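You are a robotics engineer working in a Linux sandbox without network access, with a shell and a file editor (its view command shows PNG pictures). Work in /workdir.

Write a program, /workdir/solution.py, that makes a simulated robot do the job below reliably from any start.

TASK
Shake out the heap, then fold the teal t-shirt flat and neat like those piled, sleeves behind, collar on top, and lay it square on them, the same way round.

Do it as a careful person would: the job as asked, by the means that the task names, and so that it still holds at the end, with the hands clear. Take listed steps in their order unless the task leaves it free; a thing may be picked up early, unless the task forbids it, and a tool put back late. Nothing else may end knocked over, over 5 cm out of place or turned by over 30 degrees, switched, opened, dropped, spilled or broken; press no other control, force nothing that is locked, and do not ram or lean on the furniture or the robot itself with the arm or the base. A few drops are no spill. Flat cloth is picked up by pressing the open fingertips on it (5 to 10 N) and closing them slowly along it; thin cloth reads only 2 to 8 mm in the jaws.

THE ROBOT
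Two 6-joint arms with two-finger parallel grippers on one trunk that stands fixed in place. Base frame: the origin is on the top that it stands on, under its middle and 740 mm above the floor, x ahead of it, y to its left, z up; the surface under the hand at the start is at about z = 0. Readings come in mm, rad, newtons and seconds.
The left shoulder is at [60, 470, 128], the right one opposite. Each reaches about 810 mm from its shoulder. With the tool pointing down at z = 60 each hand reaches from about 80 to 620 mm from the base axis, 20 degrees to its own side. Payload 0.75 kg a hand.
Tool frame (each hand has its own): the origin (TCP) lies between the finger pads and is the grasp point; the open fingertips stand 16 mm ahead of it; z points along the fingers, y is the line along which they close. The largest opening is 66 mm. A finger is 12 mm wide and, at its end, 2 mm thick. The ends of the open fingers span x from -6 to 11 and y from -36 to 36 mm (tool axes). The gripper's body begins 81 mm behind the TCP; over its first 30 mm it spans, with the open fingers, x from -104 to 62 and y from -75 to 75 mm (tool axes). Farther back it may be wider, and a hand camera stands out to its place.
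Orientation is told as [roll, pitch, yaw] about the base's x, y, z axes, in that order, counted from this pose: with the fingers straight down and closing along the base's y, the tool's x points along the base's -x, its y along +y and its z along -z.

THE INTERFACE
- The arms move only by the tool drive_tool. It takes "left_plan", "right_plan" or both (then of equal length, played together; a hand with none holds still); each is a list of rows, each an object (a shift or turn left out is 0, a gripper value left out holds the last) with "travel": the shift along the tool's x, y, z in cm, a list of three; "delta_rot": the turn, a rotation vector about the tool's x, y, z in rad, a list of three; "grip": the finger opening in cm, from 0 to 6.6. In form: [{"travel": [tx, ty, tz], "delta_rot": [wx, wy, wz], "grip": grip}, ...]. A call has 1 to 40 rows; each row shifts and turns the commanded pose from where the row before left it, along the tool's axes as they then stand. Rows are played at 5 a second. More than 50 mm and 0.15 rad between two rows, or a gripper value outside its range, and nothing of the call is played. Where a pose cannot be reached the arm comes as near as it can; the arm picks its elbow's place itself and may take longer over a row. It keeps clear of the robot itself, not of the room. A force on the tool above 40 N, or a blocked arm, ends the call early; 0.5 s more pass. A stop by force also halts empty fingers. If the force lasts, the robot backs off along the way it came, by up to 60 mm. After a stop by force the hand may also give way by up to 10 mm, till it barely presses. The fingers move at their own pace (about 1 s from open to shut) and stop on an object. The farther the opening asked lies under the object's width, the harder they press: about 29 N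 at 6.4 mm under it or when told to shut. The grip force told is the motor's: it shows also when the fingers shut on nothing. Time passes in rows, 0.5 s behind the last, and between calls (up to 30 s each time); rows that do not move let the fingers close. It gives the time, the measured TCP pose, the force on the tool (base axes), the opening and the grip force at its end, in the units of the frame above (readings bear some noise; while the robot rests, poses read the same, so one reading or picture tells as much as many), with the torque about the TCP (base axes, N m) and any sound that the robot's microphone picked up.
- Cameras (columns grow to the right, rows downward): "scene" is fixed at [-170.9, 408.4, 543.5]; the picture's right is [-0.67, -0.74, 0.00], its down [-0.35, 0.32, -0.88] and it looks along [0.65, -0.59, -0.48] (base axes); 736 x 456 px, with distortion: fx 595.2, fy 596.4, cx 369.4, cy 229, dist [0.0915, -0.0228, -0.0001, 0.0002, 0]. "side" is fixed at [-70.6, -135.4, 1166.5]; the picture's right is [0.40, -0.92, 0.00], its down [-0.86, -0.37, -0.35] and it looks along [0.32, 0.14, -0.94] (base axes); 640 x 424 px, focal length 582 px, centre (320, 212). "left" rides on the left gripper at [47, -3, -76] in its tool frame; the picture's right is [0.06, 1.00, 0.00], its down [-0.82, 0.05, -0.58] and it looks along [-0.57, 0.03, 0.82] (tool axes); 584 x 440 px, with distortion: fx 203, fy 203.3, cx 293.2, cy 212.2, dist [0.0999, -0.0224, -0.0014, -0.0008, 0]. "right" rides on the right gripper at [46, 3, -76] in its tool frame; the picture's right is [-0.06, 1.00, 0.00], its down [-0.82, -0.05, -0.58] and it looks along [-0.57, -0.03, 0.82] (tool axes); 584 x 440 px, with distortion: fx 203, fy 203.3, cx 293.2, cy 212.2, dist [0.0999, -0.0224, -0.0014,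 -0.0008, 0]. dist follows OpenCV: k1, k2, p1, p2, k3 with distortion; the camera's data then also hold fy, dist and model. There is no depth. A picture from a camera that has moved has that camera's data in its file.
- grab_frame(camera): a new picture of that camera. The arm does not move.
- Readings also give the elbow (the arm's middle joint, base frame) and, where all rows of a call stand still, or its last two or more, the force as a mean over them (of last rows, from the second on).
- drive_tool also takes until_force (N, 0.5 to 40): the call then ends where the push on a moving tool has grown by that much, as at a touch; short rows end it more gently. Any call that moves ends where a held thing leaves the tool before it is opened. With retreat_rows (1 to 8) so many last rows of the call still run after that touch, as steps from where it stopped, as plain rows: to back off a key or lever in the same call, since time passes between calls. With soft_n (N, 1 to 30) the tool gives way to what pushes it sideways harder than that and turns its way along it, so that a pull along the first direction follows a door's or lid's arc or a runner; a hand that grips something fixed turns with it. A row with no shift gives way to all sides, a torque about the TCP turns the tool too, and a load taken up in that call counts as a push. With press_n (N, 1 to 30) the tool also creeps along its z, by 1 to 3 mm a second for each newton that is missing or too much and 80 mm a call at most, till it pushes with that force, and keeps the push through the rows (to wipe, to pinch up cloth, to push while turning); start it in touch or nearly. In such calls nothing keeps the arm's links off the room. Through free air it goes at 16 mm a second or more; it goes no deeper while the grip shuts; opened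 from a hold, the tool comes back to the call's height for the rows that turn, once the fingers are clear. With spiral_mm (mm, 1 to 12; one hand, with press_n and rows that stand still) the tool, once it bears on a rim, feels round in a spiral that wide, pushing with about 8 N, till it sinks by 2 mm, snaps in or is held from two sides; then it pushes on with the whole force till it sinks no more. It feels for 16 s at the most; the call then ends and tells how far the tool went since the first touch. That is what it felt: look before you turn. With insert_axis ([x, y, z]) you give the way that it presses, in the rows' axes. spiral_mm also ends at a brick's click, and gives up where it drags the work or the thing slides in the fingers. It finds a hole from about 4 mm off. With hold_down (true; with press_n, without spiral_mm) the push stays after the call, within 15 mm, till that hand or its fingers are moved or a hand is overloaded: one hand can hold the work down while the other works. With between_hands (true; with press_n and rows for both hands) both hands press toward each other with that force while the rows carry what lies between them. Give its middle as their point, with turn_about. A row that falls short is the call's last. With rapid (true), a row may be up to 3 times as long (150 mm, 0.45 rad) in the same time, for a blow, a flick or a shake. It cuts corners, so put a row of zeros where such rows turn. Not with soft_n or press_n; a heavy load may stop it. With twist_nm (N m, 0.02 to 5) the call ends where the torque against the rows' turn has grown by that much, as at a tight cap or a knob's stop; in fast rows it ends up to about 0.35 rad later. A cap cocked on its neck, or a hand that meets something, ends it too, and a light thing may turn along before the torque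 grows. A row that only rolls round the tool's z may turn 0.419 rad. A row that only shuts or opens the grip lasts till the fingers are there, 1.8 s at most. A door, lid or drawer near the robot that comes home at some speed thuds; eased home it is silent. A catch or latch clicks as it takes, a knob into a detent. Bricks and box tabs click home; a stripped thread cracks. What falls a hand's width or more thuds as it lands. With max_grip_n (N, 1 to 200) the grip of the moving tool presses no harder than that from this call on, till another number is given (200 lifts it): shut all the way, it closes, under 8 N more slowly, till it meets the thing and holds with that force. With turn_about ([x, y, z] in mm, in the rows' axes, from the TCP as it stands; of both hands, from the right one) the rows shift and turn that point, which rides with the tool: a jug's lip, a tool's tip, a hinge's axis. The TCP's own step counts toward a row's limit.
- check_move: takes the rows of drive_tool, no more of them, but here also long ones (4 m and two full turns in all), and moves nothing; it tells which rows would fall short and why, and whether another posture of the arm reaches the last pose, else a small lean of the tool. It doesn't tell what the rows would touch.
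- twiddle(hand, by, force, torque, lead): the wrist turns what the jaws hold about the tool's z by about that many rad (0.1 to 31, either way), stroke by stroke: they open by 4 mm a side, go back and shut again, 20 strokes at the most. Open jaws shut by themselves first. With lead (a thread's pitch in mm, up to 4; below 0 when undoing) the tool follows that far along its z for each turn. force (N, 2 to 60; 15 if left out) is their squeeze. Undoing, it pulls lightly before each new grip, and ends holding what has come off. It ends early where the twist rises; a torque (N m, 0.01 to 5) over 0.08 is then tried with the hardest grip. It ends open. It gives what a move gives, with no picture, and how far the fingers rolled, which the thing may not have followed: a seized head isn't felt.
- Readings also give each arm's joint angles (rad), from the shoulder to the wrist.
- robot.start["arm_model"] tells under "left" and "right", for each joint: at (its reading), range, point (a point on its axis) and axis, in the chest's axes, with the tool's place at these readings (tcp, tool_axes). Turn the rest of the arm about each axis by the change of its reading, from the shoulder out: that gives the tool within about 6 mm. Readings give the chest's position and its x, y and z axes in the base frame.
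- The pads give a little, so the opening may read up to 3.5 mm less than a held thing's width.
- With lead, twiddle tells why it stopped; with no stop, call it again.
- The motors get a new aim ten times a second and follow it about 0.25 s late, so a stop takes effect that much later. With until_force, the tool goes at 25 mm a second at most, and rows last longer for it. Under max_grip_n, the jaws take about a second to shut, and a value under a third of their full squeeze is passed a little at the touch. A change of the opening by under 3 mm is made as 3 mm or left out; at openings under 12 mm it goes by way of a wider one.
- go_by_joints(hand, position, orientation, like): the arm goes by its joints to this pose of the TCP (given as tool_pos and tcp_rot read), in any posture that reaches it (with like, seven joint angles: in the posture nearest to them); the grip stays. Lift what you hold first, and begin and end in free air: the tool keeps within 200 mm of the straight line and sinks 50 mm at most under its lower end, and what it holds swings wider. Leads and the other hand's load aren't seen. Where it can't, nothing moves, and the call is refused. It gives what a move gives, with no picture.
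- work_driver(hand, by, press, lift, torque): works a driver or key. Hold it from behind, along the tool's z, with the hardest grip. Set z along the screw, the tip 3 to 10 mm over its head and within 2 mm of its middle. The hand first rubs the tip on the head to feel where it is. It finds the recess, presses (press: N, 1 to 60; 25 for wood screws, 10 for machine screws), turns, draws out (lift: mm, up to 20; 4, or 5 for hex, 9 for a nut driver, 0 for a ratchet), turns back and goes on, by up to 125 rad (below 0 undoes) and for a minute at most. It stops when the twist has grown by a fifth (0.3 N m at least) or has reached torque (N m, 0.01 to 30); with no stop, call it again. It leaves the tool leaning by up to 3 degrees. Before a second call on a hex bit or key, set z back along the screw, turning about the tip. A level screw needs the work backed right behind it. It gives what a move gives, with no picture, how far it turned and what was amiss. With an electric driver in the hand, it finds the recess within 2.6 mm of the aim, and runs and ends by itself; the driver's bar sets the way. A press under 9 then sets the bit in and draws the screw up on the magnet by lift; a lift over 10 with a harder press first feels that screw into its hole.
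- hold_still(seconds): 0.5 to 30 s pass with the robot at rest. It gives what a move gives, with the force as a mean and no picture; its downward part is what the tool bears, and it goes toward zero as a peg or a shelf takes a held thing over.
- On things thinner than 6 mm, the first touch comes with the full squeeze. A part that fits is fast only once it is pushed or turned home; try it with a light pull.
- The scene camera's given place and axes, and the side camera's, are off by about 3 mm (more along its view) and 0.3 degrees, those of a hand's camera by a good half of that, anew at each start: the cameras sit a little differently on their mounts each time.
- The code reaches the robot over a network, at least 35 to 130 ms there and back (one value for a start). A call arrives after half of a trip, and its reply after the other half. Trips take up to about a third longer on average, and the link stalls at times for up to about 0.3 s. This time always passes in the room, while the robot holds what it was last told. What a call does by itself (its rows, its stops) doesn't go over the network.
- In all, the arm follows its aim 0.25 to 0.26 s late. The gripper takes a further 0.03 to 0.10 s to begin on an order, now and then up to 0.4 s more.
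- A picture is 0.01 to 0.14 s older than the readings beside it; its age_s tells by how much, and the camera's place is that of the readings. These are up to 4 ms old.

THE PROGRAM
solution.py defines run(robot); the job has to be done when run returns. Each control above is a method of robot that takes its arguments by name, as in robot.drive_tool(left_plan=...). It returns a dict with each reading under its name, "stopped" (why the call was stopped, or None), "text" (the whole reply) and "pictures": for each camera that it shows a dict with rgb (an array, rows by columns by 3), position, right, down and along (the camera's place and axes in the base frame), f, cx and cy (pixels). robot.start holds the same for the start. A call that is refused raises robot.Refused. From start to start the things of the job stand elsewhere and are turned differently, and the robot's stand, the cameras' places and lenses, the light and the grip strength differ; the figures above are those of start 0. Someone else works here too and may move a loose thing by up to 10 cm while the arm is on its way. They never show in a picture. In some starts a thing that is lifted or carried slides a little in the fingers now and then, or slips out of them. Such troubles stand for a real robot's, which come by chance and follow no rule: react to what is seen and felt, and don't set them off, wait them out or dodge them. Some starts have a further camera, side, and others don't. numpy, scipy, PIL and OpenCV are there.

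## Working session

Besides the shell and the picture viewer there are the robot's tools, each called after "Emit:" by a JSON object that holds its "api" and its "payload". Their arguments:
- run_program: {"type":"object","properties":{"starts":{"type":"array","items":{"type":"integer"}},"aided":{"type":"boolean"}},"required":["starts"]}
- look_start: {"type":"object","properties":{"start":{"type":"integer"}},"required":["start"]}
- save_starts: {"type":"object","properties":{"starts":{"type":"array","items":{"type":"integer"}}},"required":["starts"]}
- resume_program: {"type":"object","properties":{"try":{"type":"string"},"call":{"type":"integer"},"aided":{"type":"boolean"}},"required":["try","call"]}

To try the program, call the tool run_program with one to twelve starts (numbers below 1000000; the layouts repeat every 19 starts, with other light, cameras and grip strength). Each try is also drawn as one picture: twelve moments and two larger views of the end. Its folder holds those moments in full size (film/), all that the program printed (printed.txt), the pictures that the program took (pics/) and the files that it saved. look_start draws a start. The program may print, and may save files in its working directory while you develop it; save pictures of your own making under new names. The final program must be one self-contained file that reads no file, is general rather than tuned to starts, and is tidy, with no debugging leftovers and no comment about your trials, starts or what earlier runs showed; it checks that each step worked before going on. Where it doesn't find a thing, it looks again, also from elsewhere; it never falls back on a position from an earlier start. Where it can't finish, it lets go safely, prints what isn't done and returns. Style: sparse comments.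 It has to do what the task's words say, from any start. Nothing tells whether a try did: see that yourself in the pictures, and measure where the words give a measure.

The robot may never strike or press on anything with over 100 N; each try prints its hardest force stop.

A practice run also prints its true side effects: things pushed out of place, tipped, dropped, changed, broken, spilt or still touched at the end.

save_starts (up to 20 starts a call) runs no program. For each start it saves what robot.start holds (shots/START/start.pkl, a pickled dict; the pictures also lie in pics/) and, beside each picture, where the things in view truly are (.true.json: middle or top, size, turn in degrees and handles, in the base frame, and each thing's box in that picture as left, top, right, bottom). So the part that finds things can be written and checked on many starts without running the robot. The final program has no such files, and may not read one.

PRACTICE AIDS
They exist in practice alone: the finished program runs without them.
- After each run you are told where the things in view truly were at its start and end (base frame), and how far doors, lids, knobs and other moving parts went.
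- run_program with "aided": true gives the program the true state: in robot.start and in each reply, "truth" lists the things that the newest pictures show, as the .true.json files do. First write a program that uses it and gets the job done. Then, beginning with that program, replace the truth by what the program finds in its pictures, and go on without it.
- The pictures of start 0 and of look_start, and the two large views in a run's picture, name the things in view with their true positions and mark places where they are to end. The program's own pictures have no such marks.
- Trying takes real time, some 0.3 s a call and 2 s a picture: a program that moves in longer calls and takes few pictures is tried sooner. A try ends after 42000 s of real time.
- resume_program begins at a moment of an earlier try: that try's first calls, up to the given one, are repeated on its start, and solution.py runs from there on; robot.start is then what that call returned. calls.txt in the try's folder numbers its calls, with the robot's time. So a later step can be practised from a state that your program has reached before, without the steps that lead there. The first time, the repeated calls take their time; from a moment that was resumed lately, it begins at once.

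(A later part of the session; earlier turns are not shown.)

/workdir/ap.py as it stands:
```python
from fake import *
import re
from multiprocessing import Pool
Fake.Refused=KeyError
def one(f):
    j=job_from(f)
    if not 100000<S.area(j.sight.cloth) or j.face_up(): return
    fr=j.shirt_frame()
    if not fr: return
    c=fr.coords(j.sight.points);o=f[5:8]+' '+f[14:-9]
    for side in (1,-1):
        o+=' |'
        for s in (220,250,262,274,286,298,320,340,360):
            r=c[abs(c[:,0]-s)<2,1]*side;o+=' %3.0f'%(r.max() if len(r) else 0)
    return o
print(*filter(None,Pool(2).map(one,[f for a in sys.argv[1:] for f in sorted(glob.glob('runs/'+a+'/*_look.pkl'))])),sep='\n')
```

```bash
cd /workdir && for s in 035_start61 038_start80 039_start99 035_start72 039_start110; do echo == $s; awk '/^pile /{print} /> stack call/{f=1} /> smooth|> review/{if(f)exit} f{print}' runs/$s/log.txt | grep -v "reg \|plan_grasps\|view_closely\|dump\|find_pile\|observe" | cut -c1-150 ; done
```

```text
== 035_start61
pile Pile([ 298.4 -474. ],176.8,225x188x36,fl [ 256.5 -471.8]) station Frame([ 82.4 -21.6],-2.8) (array([ 1. ,  0. ,  0.1, -2.4, -0. ,  1.7]), array([
> stack call 216 [Frame([286.9 -18.4],11.0), False]
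> pinch call 216 [{right:G([309.4 -14. ],11,sp -2.3)}]
  go 217 t321 real 2318  | l [290. 410. 300.] e [-0.  1. -3.] F [ 8. -3.  5.] o 65.9 | r [309. -14. 135.] e [ 0. -1. -3.] F [ -9. -16.  -5.] o 65.9
  go 220 t323 real 2321  | r [309. -14.  40.] e [-0. -2.  0.] F [0. 0. 4.] o 65.9
  go 221 t324 real 2330  | r [309. -14.  -4.] e [3. 4. 9.] F [-2. -4. 12.] o 65.8
  go 222 t328 real 2385  | r [309. -14.  -4.] e [10.  4.  9.] F [-2. -5. 10.] o 6.6
  go 223 t331 real 2424  | r [414.   6. 290.] e [  0.   6. -22.] F [ 2.  1. -3.] o 6.2
  go 224 t337 real 2533  | r [ 460. -482.  296.] e [ 1.  1. -3.] F [-3. -0. -2.] o 5.3
  spy hang right lean [-0. -0.] z axis [ -0.   -0.6 -10. ] x axis [-0.4 10.  -0.6] along [-10.    0.5] tip [-163.9   -1.2]
  go 227 t342 real 2599  | r [ 230. -471.   52.] e [4. 4. 1.] F [-2. -2.  1.] o 5.4
  go 228 t348 real 2672  | r [ 200. -469.  162.] e [-1.  1. -4.] F [ 1. -2. -4.] o 28.5
  go 229 t353 real 2675  | r [ 241. -529.  250.] e [-0.  2. -3.] F [-4.  3. -6.] o 65.9
  go 232 t357 real 2679  | r [ 271. -420.  250.] e [-1.  1. -1.] F [-4. -3. -6.] o 65.9
== 038_start80
pile Pile([ 301.8 -485.1],177.0,226x189x36,fl [ 260.7 -481.7]) station Frame([84.5 11.9],-4.6) (array([ 0.8, -0.2,  0.1, -2.3, -0.1,  1.9]), array([4.
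> stack call 310 [Frame([263.4  16.6],-4.6), False]
> packet_frame call 310 [Frame([263.4  16.6],-4.6)]
  go 311 t463 real 2487  | l [261. 173. 360.] e [  7.  -5. -16.] F [ 1.  0. -8.] o 65.9 | r [ 263. -159.  360.] e [ 1. -3. -5.] F [ 1.  1. -4.] o 65.7
< packet_frame Frame([265.4  13.1],-4.5)
  go 315 t468 real 2493  | r [ 238. -537.  290.] e [-4. -0. -3.] F [0. 1. 4.] o 65.7
  go 318 t473 real 2497  | r [ 247. -434.  290.] e [ 0. -1. -6.] F [-4. -3. -8.] o 65.7
> pinch call 320 [{right:G([288.4  11.3],-4,sp -1.9)}]
  go 321 t479 real 2503  | l [290. 410. 300.] e [-2. -0. -1.] F [ 8. -3.  5.] o 65.9 | r [288.  11. 135.] e [1. 1. 1.] F [ -8. -18.  -4.] o 65.7
  go 324 t481 real 2505  | r [288.  11.  40.] e [-1.  3.  3.] F [0. 2. 4.] o 65.7
  go 325 t482 real 2515  | r [288.  11.  -5.] e [ 1.  5. 11.] F [ 1.  4. 10.] o 65.5
  go 326 t486 real 2557  | r [288.  11.  -5.] e [ 7.  3. 10.] F [ 6. 10. 11.] o 6.8
  go 327 t489 real 2590  | r [395.   3. 290.] e [  3.   0. -17.] F [12. 19.  8.] o 6.5
  go 328 t495 real 2656  | r [ 456. -492.  297.] e [  0.  -4. -10.] F [-7. -1. -5.] o 5.9
  go 331 t500 real 2717  | r [ 226. -481.   53.] e [ 3.  0. -0.] F [-2. -4.  5.] o 5.9
  go 332 t502 real 2746  | r [ 196. -479.  163.] e [-2. -3. -8.] F [ 1.  2. -6.] o 27.9
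== 039_start99
pile Pile([ 299.1 -480.1],176.5,225x191x35,fl [ 257.9 -476.3]) station Frame([84.5 11.9],-4.6) (array([ 0.8, -0.1,  0.2, -2.3, -0.1,  1.8]), array([1.
> stack call 195 [Frame([285.6 -20.6],-7.4), False]
> packet_frame call 195 [Frame([285.6 -20.6],-7.4)]
  go 196 t307 real 4239  | l [284. 132. 360.] e [  7.  -5. -24.] F [ 3. -4. -2.] o 66.0 | r [ 273. -193.  360.] e [  4.  -7. -20.] F [ 1.  2. -6.] o 6
< packet_frame Frame([295.8 -17.7],-10.0)
  go 200 t312 real 4248  | r [ 240. -532.  290.] e [-19.   1.  -8.] F [0. 1. 1.] o 65.5
  go 203 t317 real 4254  | r [ 245. -429.  290.] e [  3.  -2. -12.] F [-5. -3. -7.] o 65.5
> pinch call 205 [{right:G([318.5 -21.7],-10,sp -2.0)}]
  go 206 t324 real 4262  | l [290. 410. 300.] e [-6.  3. -5.] F [ 8. -3.  6.] o 66.0 | r [318. -22. 135.] e [ 17.  -6. -16.] F [ -8. -16.  -3.] o 65.5
  go 209 t326 real 4273  | r [318. -22.  40.] e [ 14.  -4. -13.] F [0. 1. 5.] o 65.5
  go 210 t327 real 4306  | r [318. -22.  -4.] e [10.  1. 12.] F [ 3.  2. 21.] o 65.5
  go 211 t331 real 4399  | r [318. -22.  -4.] e [12.  2. 11.] F [ 2. -3. 17.] o 7.7
  go 212 t334 real 4474  | r [424. -40. 290.] e [  6.  -1. -25.] F [10. 11.  3.] o 7.2
  go 213 t340 real 4617  | r [ 450. -489.  295.] e [-13.  -3. -17.] F [13.  0.  4.] o 6.7
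  go 216 t345 real 4728  | r [ 220. -474.   51.] e [-16.   8.   3.] F [-0. -2. 10.] o 7.4
  TEXT 217 6 rows stopped in row 2 (right hand): the arm was blocked (arm near the robot's body); the commanded pose is now the measured one
  go 217 t346 real 4762 stopped in row 2 (right hand): the arm was blocked (arm near the robot's body); the comman | r [ 200. -466.   52.] e [0. 0. 0.
  go 218 t348 real 4804  | r [ 200. -466.  150.] e [-0. -1. -4.] F [ 1.  1. -5.] o 28.3
== 035_start72
pile Pile([-133.1  263.2],68.8,225x189x39,fl [-118.1  300.7]) station Frame([ 82.8 -38. ],0.2) (array([ 0.3,  0.2, -0.8, -0.6, -0.3,  3.5]), array([-7
> stack call 220 [Frame([266.  -33.5],-1.1), False]
> pinch call 220 [{left:G([289.  -33.9],-1,sp 2.5)}]
  go 221 t326 real 2471  | l [289. -34. 135.] e [-2.  0. -5.] F [-10.  21.  -7.] o 66.1 | r [ 290. -410.  300.] e [ 3. -0. -0.] F [7. 2. 5.] o 66.1
  go 224 t328 real 2473  | l [289. -34.  40.] e [ 0. -1. -0.] F [ 1. -4.  5.] o 66.1
  go 225 t329 real 2483  | l [289. -34.  -5.] e [ 2. -3.  9.] F [  5. -11.  14.] o 65.8
  go 226 t332 real 2560  | l [289. -34.  -5.] e [ 7. -2.  8.] F [ 4. -6. 12.] o 5.5
  go 227 t336 real 2621  | l [396. -36. 290.] e [ -1.  -4. -24.] F [ 3. -5. -4.] o 5.2
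  go 228 t342 real 2717  | l [-193.  113.  296.] e [-2. -0. -9.] F [ 10.  14. -11.] o 4.9
  spy hang left lean [-0. -0.] z axis [  0.4   0.2 -10. ] x axis [-9.4  3.3 -0.3] along [3.7 9.3] tip [-161.3    1.4]
  go 231 t347 real 2773  | l [-108.  326.   52.] e [ 3. -2. -1.] F [ 4. -2.  0.] o 5.2
  go 232 t349 real 2796  | l [-97. 354. 162.] e [  2.   2. -10.] F [-1.  1. -7.] o 28.1
  go 233 t353 real 2801  | l [-23. 299. 250.] e [-0.  2. -5.] F [ 0.  4. -6.] o 66.1
  go 236 t357 real 2805  | l [-162.  327.  250.] e [ 2. -1. -7.] F [ 7.  3. -6.] o 66.1
== 039_start110
pile Pile([-128.3  263.7],68.3,228x192x35,fl [-111.1  302.3]) station Frame([ 82.8 -38.4],0.5) (array([ 0.7, -0.3, -0.6, -0.1, -0.4,  4.3]), array([-6
> stack call 199 [Frame([286.6 -41.6],-0.9), False]
> packet_frame call 199 [Frame([286.6 -41.6],-0.9)]
  go 200 t310 real 4326  | l [287. 124. 360.] e [ -1.  -6. -11.] F [ 4. -4. -1.] o 65.8 | r [ 273. -200.  360.] e [-3.  1. -6.] F [ 1. -1. -8.] o 65.8
< packet_frame Frame([282.3 -35.5],-2.0)
  go 204 t316 real 4334  | l [-30. 303. 290.] e [ 1.  5. -5.] F [-0. -6.  7.] o 65.8
  go 207 t319 real 4339  | l [-130.  360.  290.] e [-2.  1. -7.] F [ 6.  1. -9.] o 65.8
> pinch call 209 [{left:G([305.3 -36.3],-2,sp 2.6)}]
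  go 210 t326 real 4348  | l [305. -36. 135.] e [-0.  2. -5.] F [-10.  21.  -4.] o 65.8 | r [ 290. -410.  300.] e [2. 2. 2.] F [6. 2. 4.] o 65.8
  go 213 t328 real 4352  | l [305. -36.  40.] e [ 3. -1. -1.] F [ 1. -4.  3.] o 65.8
  go 214 t329 real 4380  | l [305. -36.  -6.] e [ 6. -3. 13.] F [  5. -10.  17.] o 65.4
  go 215 t332 real 4545  | l [305. -36.  -6.] e [16.  1. 13.] F [-0.  6. 13.] o 8.4
  go 216 t335 real 4650  | l [412. -40. 290.] e [ -2.  -3. -23.] F [ 12. -17.   6.] o 7.8
  go 217 t342 real 4802  | l [-182.  125.  294.] e [ -3.  -0. -12.] F [  9.  13. -12.] o 7.3
  go 220 t347 real 4936  | l [-98. 339.  50.] e [-1. -0.  1.] F [1. 1. 4.] o 7.5
  go 221 t349 real 4978  | l [-87. 367. 160.] e [ 0.  2. -5.] F [ 0. -2. -7.] o 27.4
```

```bash
cd /workdir && python rs.py 0.6 10 039_start95 039_start98 039_start99 039_start110 039_start115
```

```text
(no output)
```

View /workdir/v/a.png

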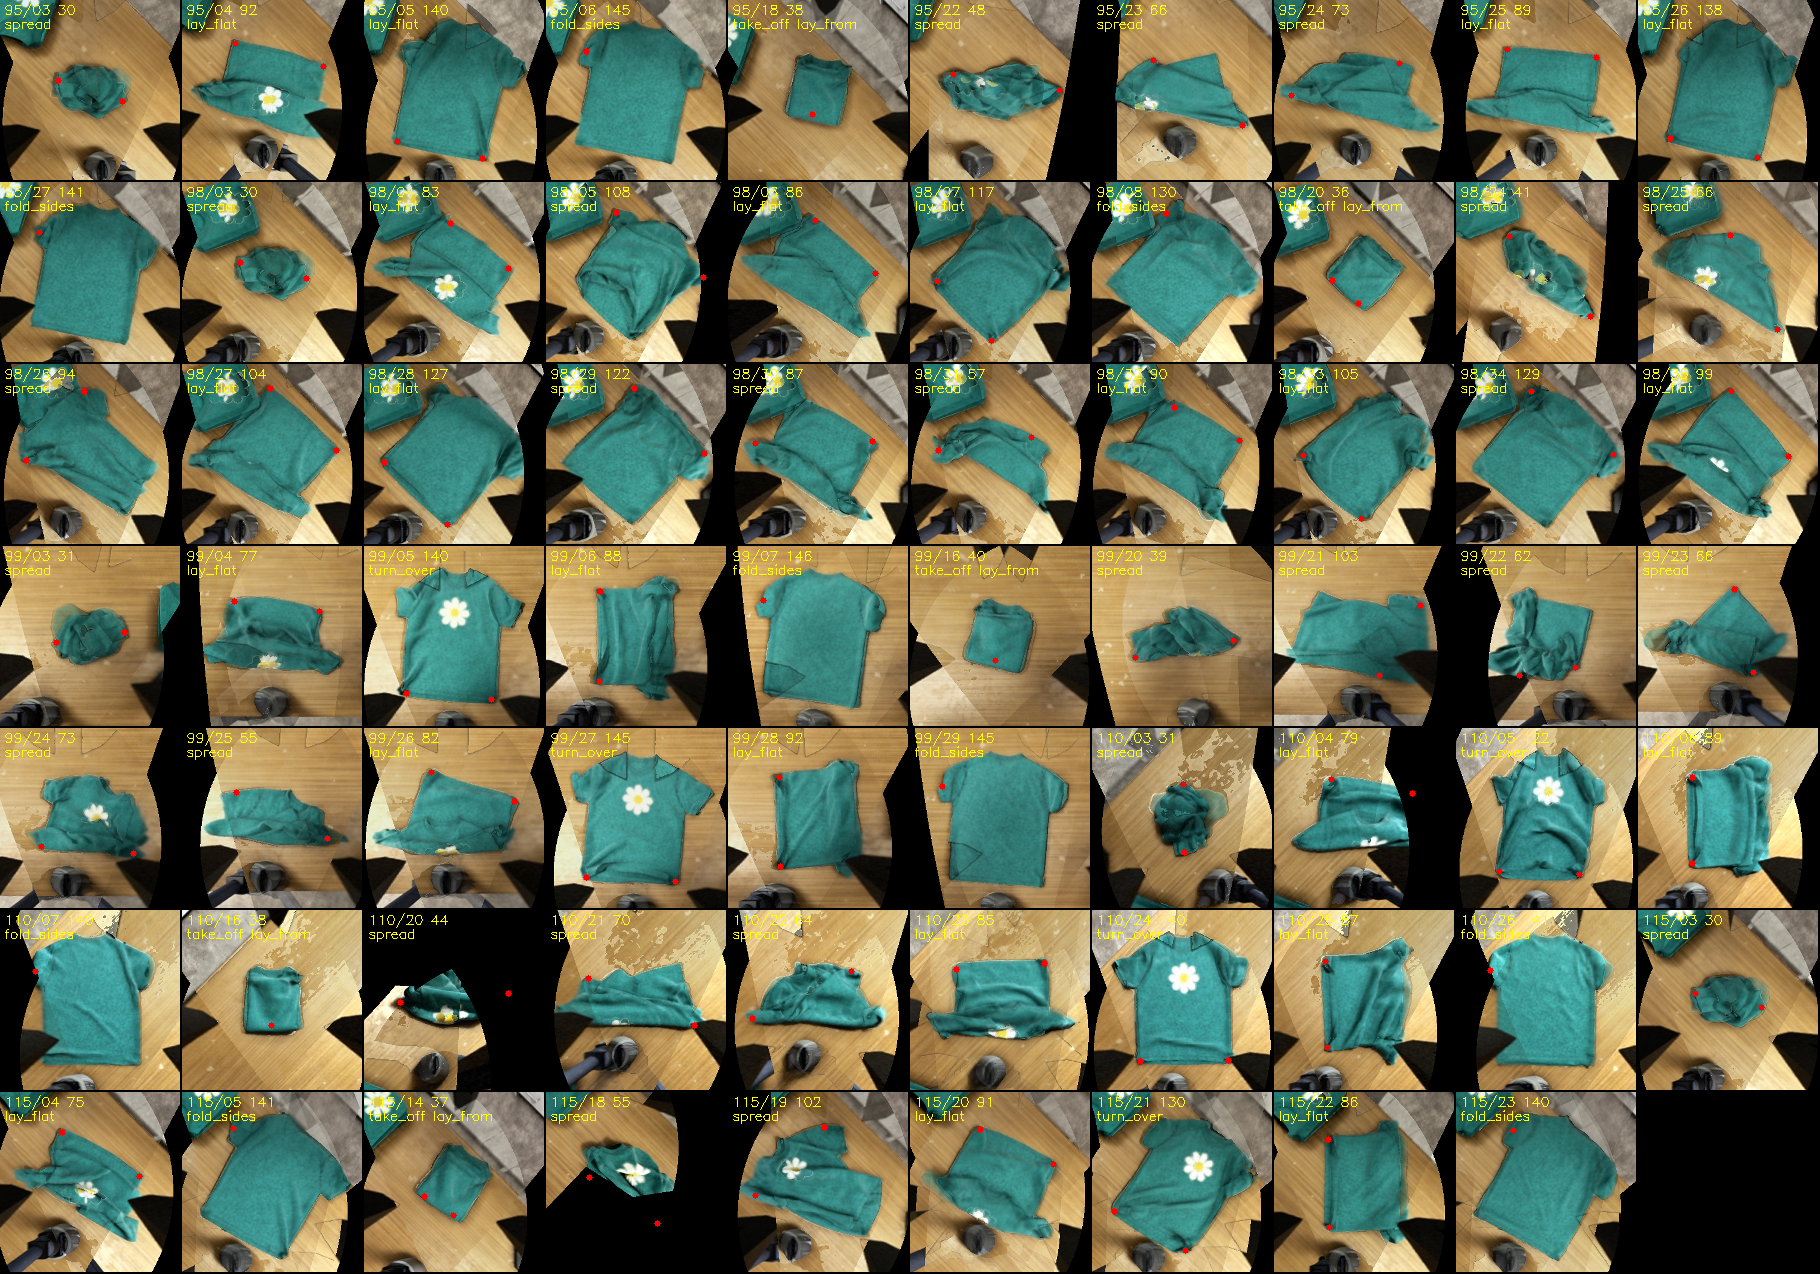

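```bash
cd /workdir && python ap.py 039_start98; grep -v "reg \|plan_grasps" runs/039_start99/log.txt | sed -n '20,215p' | grep "go \|TEXT\|^> " | cut -c1-175 | awk 'NR%1==0' | grep -v "> pinch\|> observe" | sed 's/real [0-9]*//' | head -130
```

```text
039 98/08 | 149 161 164 182 183 179 173 173 173 | 159 171 193 200 204 216 213 205 182
039 98/28 | 156 165 170 184 188 189 187 183 101 | 158 168 192 205 208 216 225 210 131
039 98/29 | 146 139 141 138 139 145 151 154 152 | 153 204 207 223 225 222 207 193 146
039 98/34 | 162 150 158 165 168 170 175 169 156 | 162 198 205 210 219 221 204 191 178
  go 34 t58   | l [200.  64. 360.] e [ 0.  2. -5.] F [ -4.  13. -11.] o 66.0 | r [ 158. -307.  360.] e [-0. -1. -4.] F [ 1. -1. -3.] o 66.0
> spread call 37 [None]
  go 38 t62   | l [233. -47. 135.] e [ 3.  1. -8.] F [-4. 16. -5.] o 45.1 | r [ 263. -273.  135.] e [ 1. -0.  0.] F [-1. -2.  4.] o 45.1
  go 42 t64   | l [233. -47.  40.] e [ 4.  0. -0.] F [ 1. -3.  5.] o 45.1 | r [ 263. -273.   40.] e [ 4. -0.  3.] F [1. 0. 4.] o 45.1
  go 43 t66   | l [233. -47.  -3.] e [ 1. -1.  8.] F [-0.  1. 18.] o 45.1 | r [ 263. -273.    5.] e [ 1. -1.  2.] F [ 3. -1.  6.] o 45.1
  go 44 t66   | r [ 263. -273.    3.] e [ 0. -0.  2.] F [ 1. -1.  7.] o 45.1
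  go 45 t67   | r [ 263. -273.    2.] e [ 0. -0.  3.] F [-0. -1. 10.] o 45.1
  go 46 t74   | l [233. -47.  -3.] e [-15.  -5.   8.] F [-5.  7. 15.] o 4.8 | r [ 263. -273.    2.] e [-4.  0.  3.] F [-6. -5. 18.] o 2.9
  go 47 t77   | l [314. 119. 440.] e [  1.  -6. -14.] F [ 2. -2. -3.] o 2.6 | r [ 294. -130.  440.] e [-4.  1. -3.] F [ -6.  -8. -12.] o 2.9
  go 48 t78   | l [316. 144. 440.] e [ 1. -8. -8.] F [ 12. -13.  15.] o 2.6 | r [ 292. -155.  440.] e [-1.  5. -3.] F [ 1.  2. -1.] o 2.9
  go 49 t79   | l [318. 169. 440.] e [  0.  -8. -10.] F [ 4. -3. -2.] o 2.6 | r [ 290. -180.  440.] e [-1.  5. -5.] F [-0. -0. -6.] o 2.9
  go 50 t80   | l [319. 184. 440.] e [ 1. -7. -7.] F [ 12. -11.  14.] o 2.6 | r [ 288. -195.  440.] e [-1.  6. -4.] F [ 9.  8. 12.] o 2.9
  go 51 t81   | l [320. 197. 440.] e [ 1. -7. -7.] F [ 7. -6.  6.] o 2.6 | r [ 287. -208.  440.] e [-0.  6. -3.] F [ 8.  7. 11.] o 2.9
  go 52 t82   | l [321. 208. 440.] e [ 1. -7. -7.] F [ 5. -5.  2.] o 2.6 | r [ 287. -219.  440.] e [ 0.  6. -3.] F [ 8.  8. 10.] o 2.9
  go 53 t83   | l [321. 208. 440.] e [ 3. -3. -3.] F [ -4.   2. -10.] o 2.6 | r [ 287. -219.  440.] e [ 3.  8. -6.] F [6. 5. 7.] o 2.9
  go 54 t85   | l [469. 181. 405.] e [-7. -3.  3.] F [-2.  2.  1.] o 2.6 | r [ 437. -217.  405.] e [-1.  4. -4.] F [5. 3. 8.] o 2.9
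  go 55 t87   | l [469. 181. 405.] e [-6. -3.  2.] F [-6.  3. -4.] o 2.6 | r [ 437. -217.  405.] e [-1.  4. -6.] F [-3. -0. -2.] o 2.9
  go 56 t90   | l [165. 206.  70.] e [ 0. -1.  3.] F [ 1. -2.  6.] o 2.6 | r [ 133. -193.   70.] e [-1. -2.  1.] F [ 0. -0.  4.] o 2.9
  go 57 t93   | l [165. 206. 160.] e [-4.  4. -9.] F [ 1. -0. -7.] o 45.4 | r [ 133. -193.  160.] e [ -3.  -2. -10.] F [ 1.  1. -4.] o 45.1
  go 58 t95   | l [200.  64. 360.] e [-3. -1. -6.] F [ -3.  13. -13.] o 66.0 | r [ 159. -308.  360.] e [-5.  1. -3.] F [ 0. -3. -8.] o 66.0
  go 62 t98   | l [220. 292. 360.] e [-0. -2. -2.] F [ 5. -4.  8.] o 66.0 | r [ 218. -295.  360.] e [-1. -1. -2.] F [-4. -1. -6.] o 66.0
> hem_corners call 65 [Frame([339.5 -20.8],171.7)]
> lay_flat call 65 [{left:G([337.4 122. ],-143,sp 0.0), right:G([ 301.4 -160.4],127,sp 0.0)}]
  go 66 t102   | l [337. 122. 135.] e [ 0.  5. -1.] F [-9. 10. -4.] o 45.1 | r [ 301. -160.  135.] e [ 2.  0. -2.] F [-6. -8. -3.] o 45.1
  go 70 t105   | l [337. 122.  40.] e [4. 0. 4.] F [ 2. -2.  4.] o 45.1 | r [ 301. -160.   40.] e [4. 1. 3.] F [1. 1. 5.] o 45.1
  go 71 t106   | l [337. 122.  -1.] e [2. 1. 5.] F [ 2. -2.  9.] o 45.1 | r [ 301. -160.    0.] e [ 3. -1.  4.] F [-1. -2. 10.] o 44.9
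  go 72 t107   | l [337. 122.  -4.] e [3. 1. 7.] F [ 0. -0. 12.] o 45.1
  go 73 t110   | l [337. 122.  -4.] e [-2. -3.  7.] F [ 0. -2. 11.] o 2.6 | r [ 301. -160.    0.] e [-0.  1.  4.] F [-3. -2.  8.] o 2.9
  go 74 t114   | l [315. 136. 485.] e [-3. -4. -9.] F [ 0.  1. -8.] o 2.4 | r [ 292. -148.  485.] e [ -0.   6. -11.] F [ 0.  2. -4.] o 2.6
  go 75 t115   | l [316. 140. 485.] e [-3. -5. -6.] F [ 10. -11.  18.] o 2.4 | r [ 292. -151.  485.] e [ 1.  8. -8.] F [3. 5. 2.] o 2.6
  go 76 t116   | l [316. 140. 485.] e [ 1. -4. -9.] F [ 3. -4.  1.] o 2.4 | r [ 292. -151.  485.] e [ 1.  5. -6.] F [ 7.  9. 12.] o 2.6
  go 77 t122   | l [121. 155.  15.] e [-1.  0.  2.] F [ 2. -3.  4.] o 2.4 | r [  98. -136.   15.] e [ 1. -1. -1.] F [ 2. -1.  4.] o 2.6
  go 78 t125   | l [107. 172. 125.] e [ 2.  5. -9.] F [ 1. -0. -7.] o 28.3 | r [  81. -150.  125.] e [ 3. -4. -8.] F [ 2.  1. -6.] o 27.6
  go 79 t128   | l [156. 184. 360.] e [-5. -0. -5.] F [ -1.   7. -11.] o 66.0 | r [ 155. -194.  360.] e [-2. -0. -3.] F [-2. -6. -9.] o 65.5
> hem_corners call 82 [Frame([82.9  8.2],-4.5)]
> turn_over call 82 [{left:G([108.9 150.6],-49,sp 0.0), right:G([  86.1 -135.5],41,sp 0.0)}]
  go 83 t132   | l [109. 151. 135.] e [ 4.  3. -1.] F [ 0. -1.  6.] o 45.1 | r [  86. -135.  135.] e [ 5. -1.  0.] F [-0.  0.  4.] o 44.6
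  go 87 t135   | l [109. 151.  40.] e [ 5.  1. -1.] F [-0. -2.  4.] o 45.1 | r [  86. -135.   40.] e [ 4. -1.  1.] F [0. 0. 4.] o 44.6
  go 88 t136   | l [109. 151.   2.] e [ 3. -1.  2.] F [ 1. -2. 12.] o 44.9 | r [  86. -135.    2.] e [ 3. -1.  2.] F [ 1.  0. 10.] o 44.4
  go 89 t139   | l [109. 151.   2.] e [ 4. -3.  2.] F [ 2. -1.  8.] o 2.6 | r [  86. -135.    2.] e [4. 1. 2.] F [0. 0. 8.] o 3.1
  go 90 t143   | l [315. 137. 485.] e [-3. -7. -8.] F [ 10. -10.  18.] o 2.6 | r [ 292. -149.  485.] e [-1.  6. -8.] F [ 8. 10. 14.] o 2.9
  go 91 t144   | l [316. 140. 485.] e [-2. -8. -7.] F [ 12. -12.  19.] o 2.6 | r [ 292. -151.  485.] e [ 0.  9. -7.] F [ 8. 11. 13.] o 2.9
  go 92 t145   | l [316. 140. 485.] e [-2. -6. -7.] F [ 4. -6.  1.] o 2.6 | r [ 292. -151.  485.] e [ 2.  7. -7.] F [ 2.  5. -1.] o 2.9
  go 93 t153   | l [109. -18.  15.] e [ 3.  0. -8.] F [ 1. -8.  2.] o 2.6 | r [401. -18.  15.] e [-3. -1. -4.] F [0. 2. 3.] o 2.6
  go 94 t156   | l [109.   4. 125.] e [ -1.   5. -17.] F [ 0. -0. -6.] o 27.6 | r [401.   4. 125.] e [ -2.   1. -21.] F [ 5.  5. -4.] o 27.6
  go 95 t160   | l [188. 108. 360.] e [-5. -3. -9.] F [ 0. -2. -6.] o 65.5 | r [ 166. -259.  360.] e [-2.  2. -4.] F [ 1.  2. -3.] o 65.8
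> hem_corners call 98 [Frame([255.   0.],-90.0)]
> lay_flat call 98 [{left:G([404.3 -13.3],-135,sp 0.0), right:G([104.6 -10.1],-45,sp 0.0)}]
  go 99 t164   | l [404. -13. 135.] e [ 1.  5. -4.] F [-12.  16.  -3.] o 44.6 | r [105. -10. 135.] e [ 1. -6. -6.] F [  0. -14.  -2.] o 44.6
  go 103 t167   | l [404. -13.  40.] e [2. 4. 0.] F [-3.  5.  3.] o 44.6 | r [105. -10.  40.] e [ 1. -3. -1.] F [-1.  1.  4.] o 44.6
  TEXT 104 3 rows right hand out of reach, approached as far as the arm can: row 3 (row 3: the arm would meet the robot's body; short by 5.0 mm and 0.0 rad)
  go 104 t168   | l [409. -13.   5.] e [0. 0. 0.] F [-11.  18.  10.] o 44.4 | r [105. -10.   3.] e [0. 0. 0.] F [ 0. -1.  9.] o 45.1
  go 105 t170   | l [409. -13.   5.] e [ -9. -10.   0.] F [  7. -15.  14.] o 3.4 | r [105. -10.   3.] e [ 5. -0.  0.] F [ 1.  0. 10.] o 3.8
  go 106 t176   | l [316. 140. 485.] e [  7.  -8. -18.] F [ 6. -6.  6.] o 2.9 | r [ 292. -151.  485.] e [ 15. -22. -23.] F [ 7.  9. 14.] o 3.4
  go 107 t176   | l [316. 140. 485.] e [  7.  -8. -17.] F [ 8. -6.  7.] o 2.9 | r [ 292. -151.  485.] e [ 15. -21. -22.] F [ 8.  8. 13.] o 3.4
  go 108 t178   | l [316. 140. 485.] e [  7.  -9. -14.] F [ 8. -9. 13.] o 2.9 | r [ 292. -151.  485.] e [ 16. -20. -25.] F [ 2.  2. -5.] o 3.4
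  go 109 t184   | l [121. 155.  15.] e [ 2.  0. -4.] F [ 2. -0.  2.] o 2.9 | r [  98. -136.   15.] e [-15.  -2.  -2.] F [ 3. -8.  3.] o 3.4
  go 110 t186   | l [107. 172. 125.] e [  1.   4. -14.] F [-1. -1. -8.] o 28.1 | r [  81. -150.  125.] e [-10.  -0. -10.] F [-0.  2. -7.] o 28.3
  go 111 t190   | l [200.  63. 360.] e [ -0.  -1. -12.] F [ -5.  11. -12.] o 66.0 | r [ 155. -305.  360.] e [-17.  -8.  -9.] F [-2. -3. -8.] o 66.0
  go 115 t194   | l [270. 280. 360.] e [ 5. -0. -8.] F [ 7. -5.  7.] o 66.0 | r [ 246. -314.  360.] e [ -0. -11. -16.] F [-4. -2. -4.] o 66.0
> hem_corners call 118 [Frame([76.9 16.3],-8.3)]
> covers call 118 [Frame([75.5 11.9],-8.0), [288, 172]]
> covers call 118 [Frame([75.5 11.9],-8.0), [320, 174], [360, 155]]
> fold_sides call 118 [Frame([75.5 11.9],-8.0)]
> fold_side call 118 [Frame([75.5 11.9],-8.0), 1]
> fold_sleeve call 118 [Frame([75.5 11.9],-8.0), 1]
> carry_over call 118 [Frame([75.5 11.9],-8.0), 1, [312.  198.4], [315.   12.8]]
  go 119 t200   | l [412. 165. 135.] e [ -6.   3. -11.] F [-11.  10.  -4.] o 45.1 | r [ 290. -410.  300.] e [  0.  -1. -13.] F [ 0. -1.  4.] o 66.0
  go 122 t202   | l [412. 165.  40.] e [-3.  2. -5.] F [ 2. -1.  4.] o 45.1
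  go 123 t203   | l [412. 165.  -2.] e [ 1. -3.  6.] F [ 2. -2. 19.] o 44.4
  go 124 t206   | l [412. 165.  -2.] e [ -2. -12.   6.] F [-3. -0. 15.] o 3.6
  go 125 t209   | l [389. -19.  42.] e [ -2.   3. -12.] F [-6. 12.  2.] o 3.1
> crease_excess call 125 [Frame([75.5 11.9],-8.0), 1]
  go 129 t211   | l [388. -25.  18.] e [-1.  4. -8.] F [-9. 17.  7.] o 3.1
  go 130 t214   | l [385. -50. 128.] e [ -2.   2. -31.] F [ 14. -28.   2.] o 28.1
  go 131 t218   | l [207. 162. 360.] e [  1.  -4. -10.] F [ 5. -9. 10.] o 66.0 | r [ 201. -196.  360.] e [ -3.  -1. -18.] F [-2. -6. -5.] o 66.0
> fold_hem call 134 [Frame([76.4 18.3],-9.0), 1]
> carry_over call 134 [Frame([76.4 18.3],-9.0), 1, [ 58.6 131.9], [14.  59.3]]
  go 135 t222   | l [155. 139. 135.] e [-2.  4. -4.] F [ 1. -2.  5.] o 45.1 | r [ 290. -410.  300.] e [  2.   4. -13.] F [-0.  1.  2.] o 66.0
  go 138 t224   | l [155. 139.  40.] e [-3.  2. -2.] F [ 0. -2.  5.] o 45.1
  go 139 t226   | l [155. 139.   2.] e [-1. -1.  2.] F [-1. -2. 18.] o 44.4
  go 140 t228   | l [155. 139.   2.] e [-3. -5.  2.] F [-2. -2. 14.] o 2.9
  go 141 t230   | l [99. 75. 17.] e [ 2.  2. -8.] F [ 0. -5.  2.] o 2.9
  go 142 t233   | l [ 96.  50. 127.] e [  2.   6. -22.] F [ 0.  0. -7.] o 27.8
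  go 143 t236   | l [207. 164. 360.] e [  2.  -1. -17.] F [-1.  0. -8.] o 66.0 | r [ 202. -194.  360.] e [  2.  -2. -19.] F [-2. -6. -6.] o 66.0
> tuck call 146 [Frame([76.7 20. ],-9.5), 1]
> tuck call 146 [Frame([76.7 20. ],-9.5), 1]
> fold_side call 146 [Frame([77.1 22.8],-11.0), -1]
> fold_sleeve call 146 [Frame([77.1 22.8],-11.0), -1]
> carry_over call 146 [Frame([77.1 22.8],-11.0), -1, [312.  189.5], [315.   21.6]]
  go 147 t240   | l [290. 410. 300.] e [ 0.  1. -5.] F [ 2. -1.  4.] o 66.0 | r [ 347. -223.  135.] e [ -1.   1. -15.] F [-4. -4.  1.] o 45.1
  go 150 t242   | r [ 347. -223.   40.] e [  2.   3. -11.] F [-0.  1.  5.] o 45.1
  go 151 t244   | r [ 347. -223.    1.] e [5. 5. 3.] F [ 0.  0. 21.] o 44.2
  go 152 t250   | r [ 347. -223.    1.] e [ 5. 10.  4.] F [-1.  2. 18.] o 7.4
  go 153 t253   | r [382. -59.  42.] e [-2.  1. -8.] F [ 0. -0.  4.] o 2.9
> crease_excess call 153 [Frame([77.1 22.8],-11.0), -1]
  go 157 t256   | r [383. -53.  42.] e [ -2.  -1. -10.] F [-10. -16.   1.] o 2.9
> crease_excess call 157 [Frame([77.1 22.8],-11.0), -1]
  go 161 t258   | r [385. -47.  42.] e [ -1.  -2. -13.] F [3. 6. 2.] o 2.9
> crease_excess call 161 [Frame([77.1 22.8],-11.0), -1]
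  go 165 t260   | r [386. -41.  26.] e [-1. -2. -8.] F [-4. -5.  3.] o 2.9
  go 166 t262   | r [390. -16. 136.] e [  2.   2. -27.] F [ 8. 13. -2.] o 28.1
  go 167 t266   | l [207. 161. 360.] e [ -1.   2. -10.] F [-2.  7. -6.] o 66.0 | r [ 201. -197.  360.] e [ -2.   2. -13.] F [4. 8. 8.] o 66.0
> fold_hem call 170 [Frame([76.  17.1],-8.2), -1]
> carry_over call 170 [Frame([76.  17.1],-8.2), -1, [ 58.8 136.2], [18. 59.]]
  go 171 t270   | l [290. 410. 300.] e [ 1. -2. -2.] F [2. 0. 4.] o 66.0 | r [ 115. -126.  135.] e [ 2. -3. -9.] F [0. 0. 4.] o 45.1
  go 174 t273   | r [ 115. -126.   40.] e [ 3. -2. -8.] F [-0.  1.  4.] o 45.1
  go 175 t274   | r [ 115. -126.    1.] e [3. 4. 2.] F [ 1. -2. 18.] o 44.2
  go 176 t276   | r [ 115. -126.    1.] e [1. 8. 2.] F [-1. -0. 15.] o 2.6
  go 177 t278   | r [ 85. -44.  17.] e [ 4. -0. -6.] F [1. 1. 6.] o 2.4
  go 178 t280   | r [ 89. -19. 127.] e [  0.  -3. -25.] F [ 0.  3. -6.] o 27.6
  go 179 t283   | l [207. 166. 360.] e [-1. -1. -8.] F [-1.  5. -6.] o 66.0 | r [ 202. -192.  360.] e [ -1.   2. -15.] F [ 1.  4. -0.] o 66.0
> tuck call 182 [Frame([75.6 14.4],-7.5), -1]
> tuck call 182 [Frame([75.6 14.4],-7.5), -1]
> both_can_stack call 182 [Frame([264.  -10.4],-7.5)]
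> fold_half call 182 [Frame([75.6 14.4],-7.5), 218.55]
> strip_frame call 182 [Frame([75.6 14.4],-7.5)]
  go 183 t290   | l [ 93.  83. 135.] e [ 3.  1. -3.] F [ 0. -1.  6.] o 44.9 | r [ 78. -56. 135.] e [  1.  -8. -13.] F [  0. -10.   0.] o 45.1
  go 187 t293   | l [93. 83. 40.] e [ 1.  1. -4.] F [-1. -3.  4.] o 44.9 | r [ 78. -56.  40.] e [ 1. -3. -8.] F [-0.  2.  4.] o 45.1
  TEXT 188 3 rows right hand out of reach, approached as far as the arm can: row 3 (row 3: the arm would meet the robot's body; short by 4.0 mm and 0.0 rad)
  go 188 t294   | l [94. 77.  9.] e [0. 0. 0.] F [ 2.  4. 18.] o 44.9 | r [ 79. -56.   6.] e [0. 0. 0.] F [-1. -2. 16.] o 44.9
  go 189 t296   | l [94. 77.  9.] e [ 8. -1.  0.] F [ 4.  4. 15.] o 4.8 | r [ 79. -56.   4.] e [0. 3. 1.] F [-1.  1. 13.] o 2.4
  go 190 t299   | l [271.  58. 170.] e [ -2.   8. -20.] F [-8.  9. -4.] o 4.3 | r [253. -81. 170.] e [  2. -10. -13.] F [-6. -8. -3.] o 2.4
```

```bash
cd /workdir && python dv.py 4 1.4 330 039_start98/08 039_start98/28 039_start98/29 039_start98/34; grep -n "covers\|shirt_frame\|find_hem\|^> lay_flat\|^> spread\|dump.*look\|TEXT\|SETB" runs/039_start98/log.txt | cut -c1-200 | tail -48
```

```text
183:< covers True
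223:  dump 13 look calls 179
243:  dump 14 look calls 193
283:  dump 18 look calls 218
303:  dump 19 look calls 232
348:  dump 20 look calls 250
409:  dump 24 look calls 299
410:> spread call 299 [None]
441:  dump 25 look calls 332
442:> spread call 332 [Frame([314.7 -13.5],-171.3)]
471:  dump 26 look calls 359
472:> spread call 359 [Frame([  53.6 -213.2],50.1)]
498:  dump 27 look calls 383
501:< find_hem {left:G([456.5 -93.2],-178,sp 0.0), right:G([ 250.4 -312.7],92,sp 0.0)}
502:> lay_flat call 383 [{left:G([456.5 -93.2],-178,sp 0.0), right:G([ 250.4 -312.7],92,sp 0.0)}]
525:  dump 28 look calls 403
526:< shirt_frame Frame([ 98.  -19.2],-43.4)
529:< find_hem {left:G([211.3  74.6],-88,sp 0.0), right:G([   5.3 -134.8],2,sp 0.0)}
530:> covers call 403 [Frame([ 98.  -19.2],-43.4), [288, 172]]
531:< covers True
532:> covers call 403 [Frame([ 98.  -19.2],-43.4), [320, 174], [360, 155]]
533:< covers False
534:> lay_flat call 403 [{left:G([211.3  74.6],-88,sp 0.0), right:G([   5.3 -134.8],2,sp 0.0)}]
557:  dump 29 look calls 423
558:< shirt_frame Frame([ 87.4 -20. ],-42.1)
561:< find_hem {left:G([198.   86.7],-87,sp 0.0), right:G([   1.4 -133.7],3,sp 0.0)}
562:> covers call 423 [Frame([ 87.4 -20. ],-42.1), [288, 172]]
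563:< covers False
564:> spread call 423 [Frame([ 87.4 -20. ],-42.1)]
604:  dump 30 look calls 461
605:> spread call 461 [None]
632:  dump 31 look calls 486
633:> spread call 486 [Frame([-117.9  -54.3],5.6)]
660:  dump 32 look calls 511
663:< find_hem {left:G([378.7 -65.2],-164,sp 0.0), right:G([ 258.4 -297.2],106,sp 0.0)}
664:> lay_flat call 511 [{left:G([378.7 -65.2],-164,sp 0.0), right:G([ 258.4 -297.2],106,sp 0.0)}]
687:  dump 33 look calls 529
690:< find_hem {left:G([214.8  60.4],-89,sp 0.0), right:G([   7.2 -132.9],1,sp 0.0)}
691:> lay_flat call 529 [{left:G([214.8  60.4],-89,sp 0.0), right:G([   7.2 -132.9],1,sp 0.0)}]
712:  dump 34 look calls 547
713:< shirt_frame Frame([ 77.5 -22.3],-38.4)
716:< find_hem {left:G([178.   86.6],-83,sp 0.0), right:G([  -4.4 -143.3],7,sp 0.0)}
717:> covers call 547 [Frame([ 77.5 -22.3],-38.4), [288, 172]]
718:< covers False
719:> spread call 547 [Frame([ 77.5 -22.3],-38.4)]
745:  dump 35 look calls 571
748:< find_hem {left:G([ 406.5 -116.6],176,sp 0.0), right:G([ 189.8 -306.7],86,sp 0.0)}
749:> lay_flat call 571 [{left:G([ 406.5 -116.6],176,sp 0.0), right:G([ 189.8 -306.7],86,sp 0.0)}]
```

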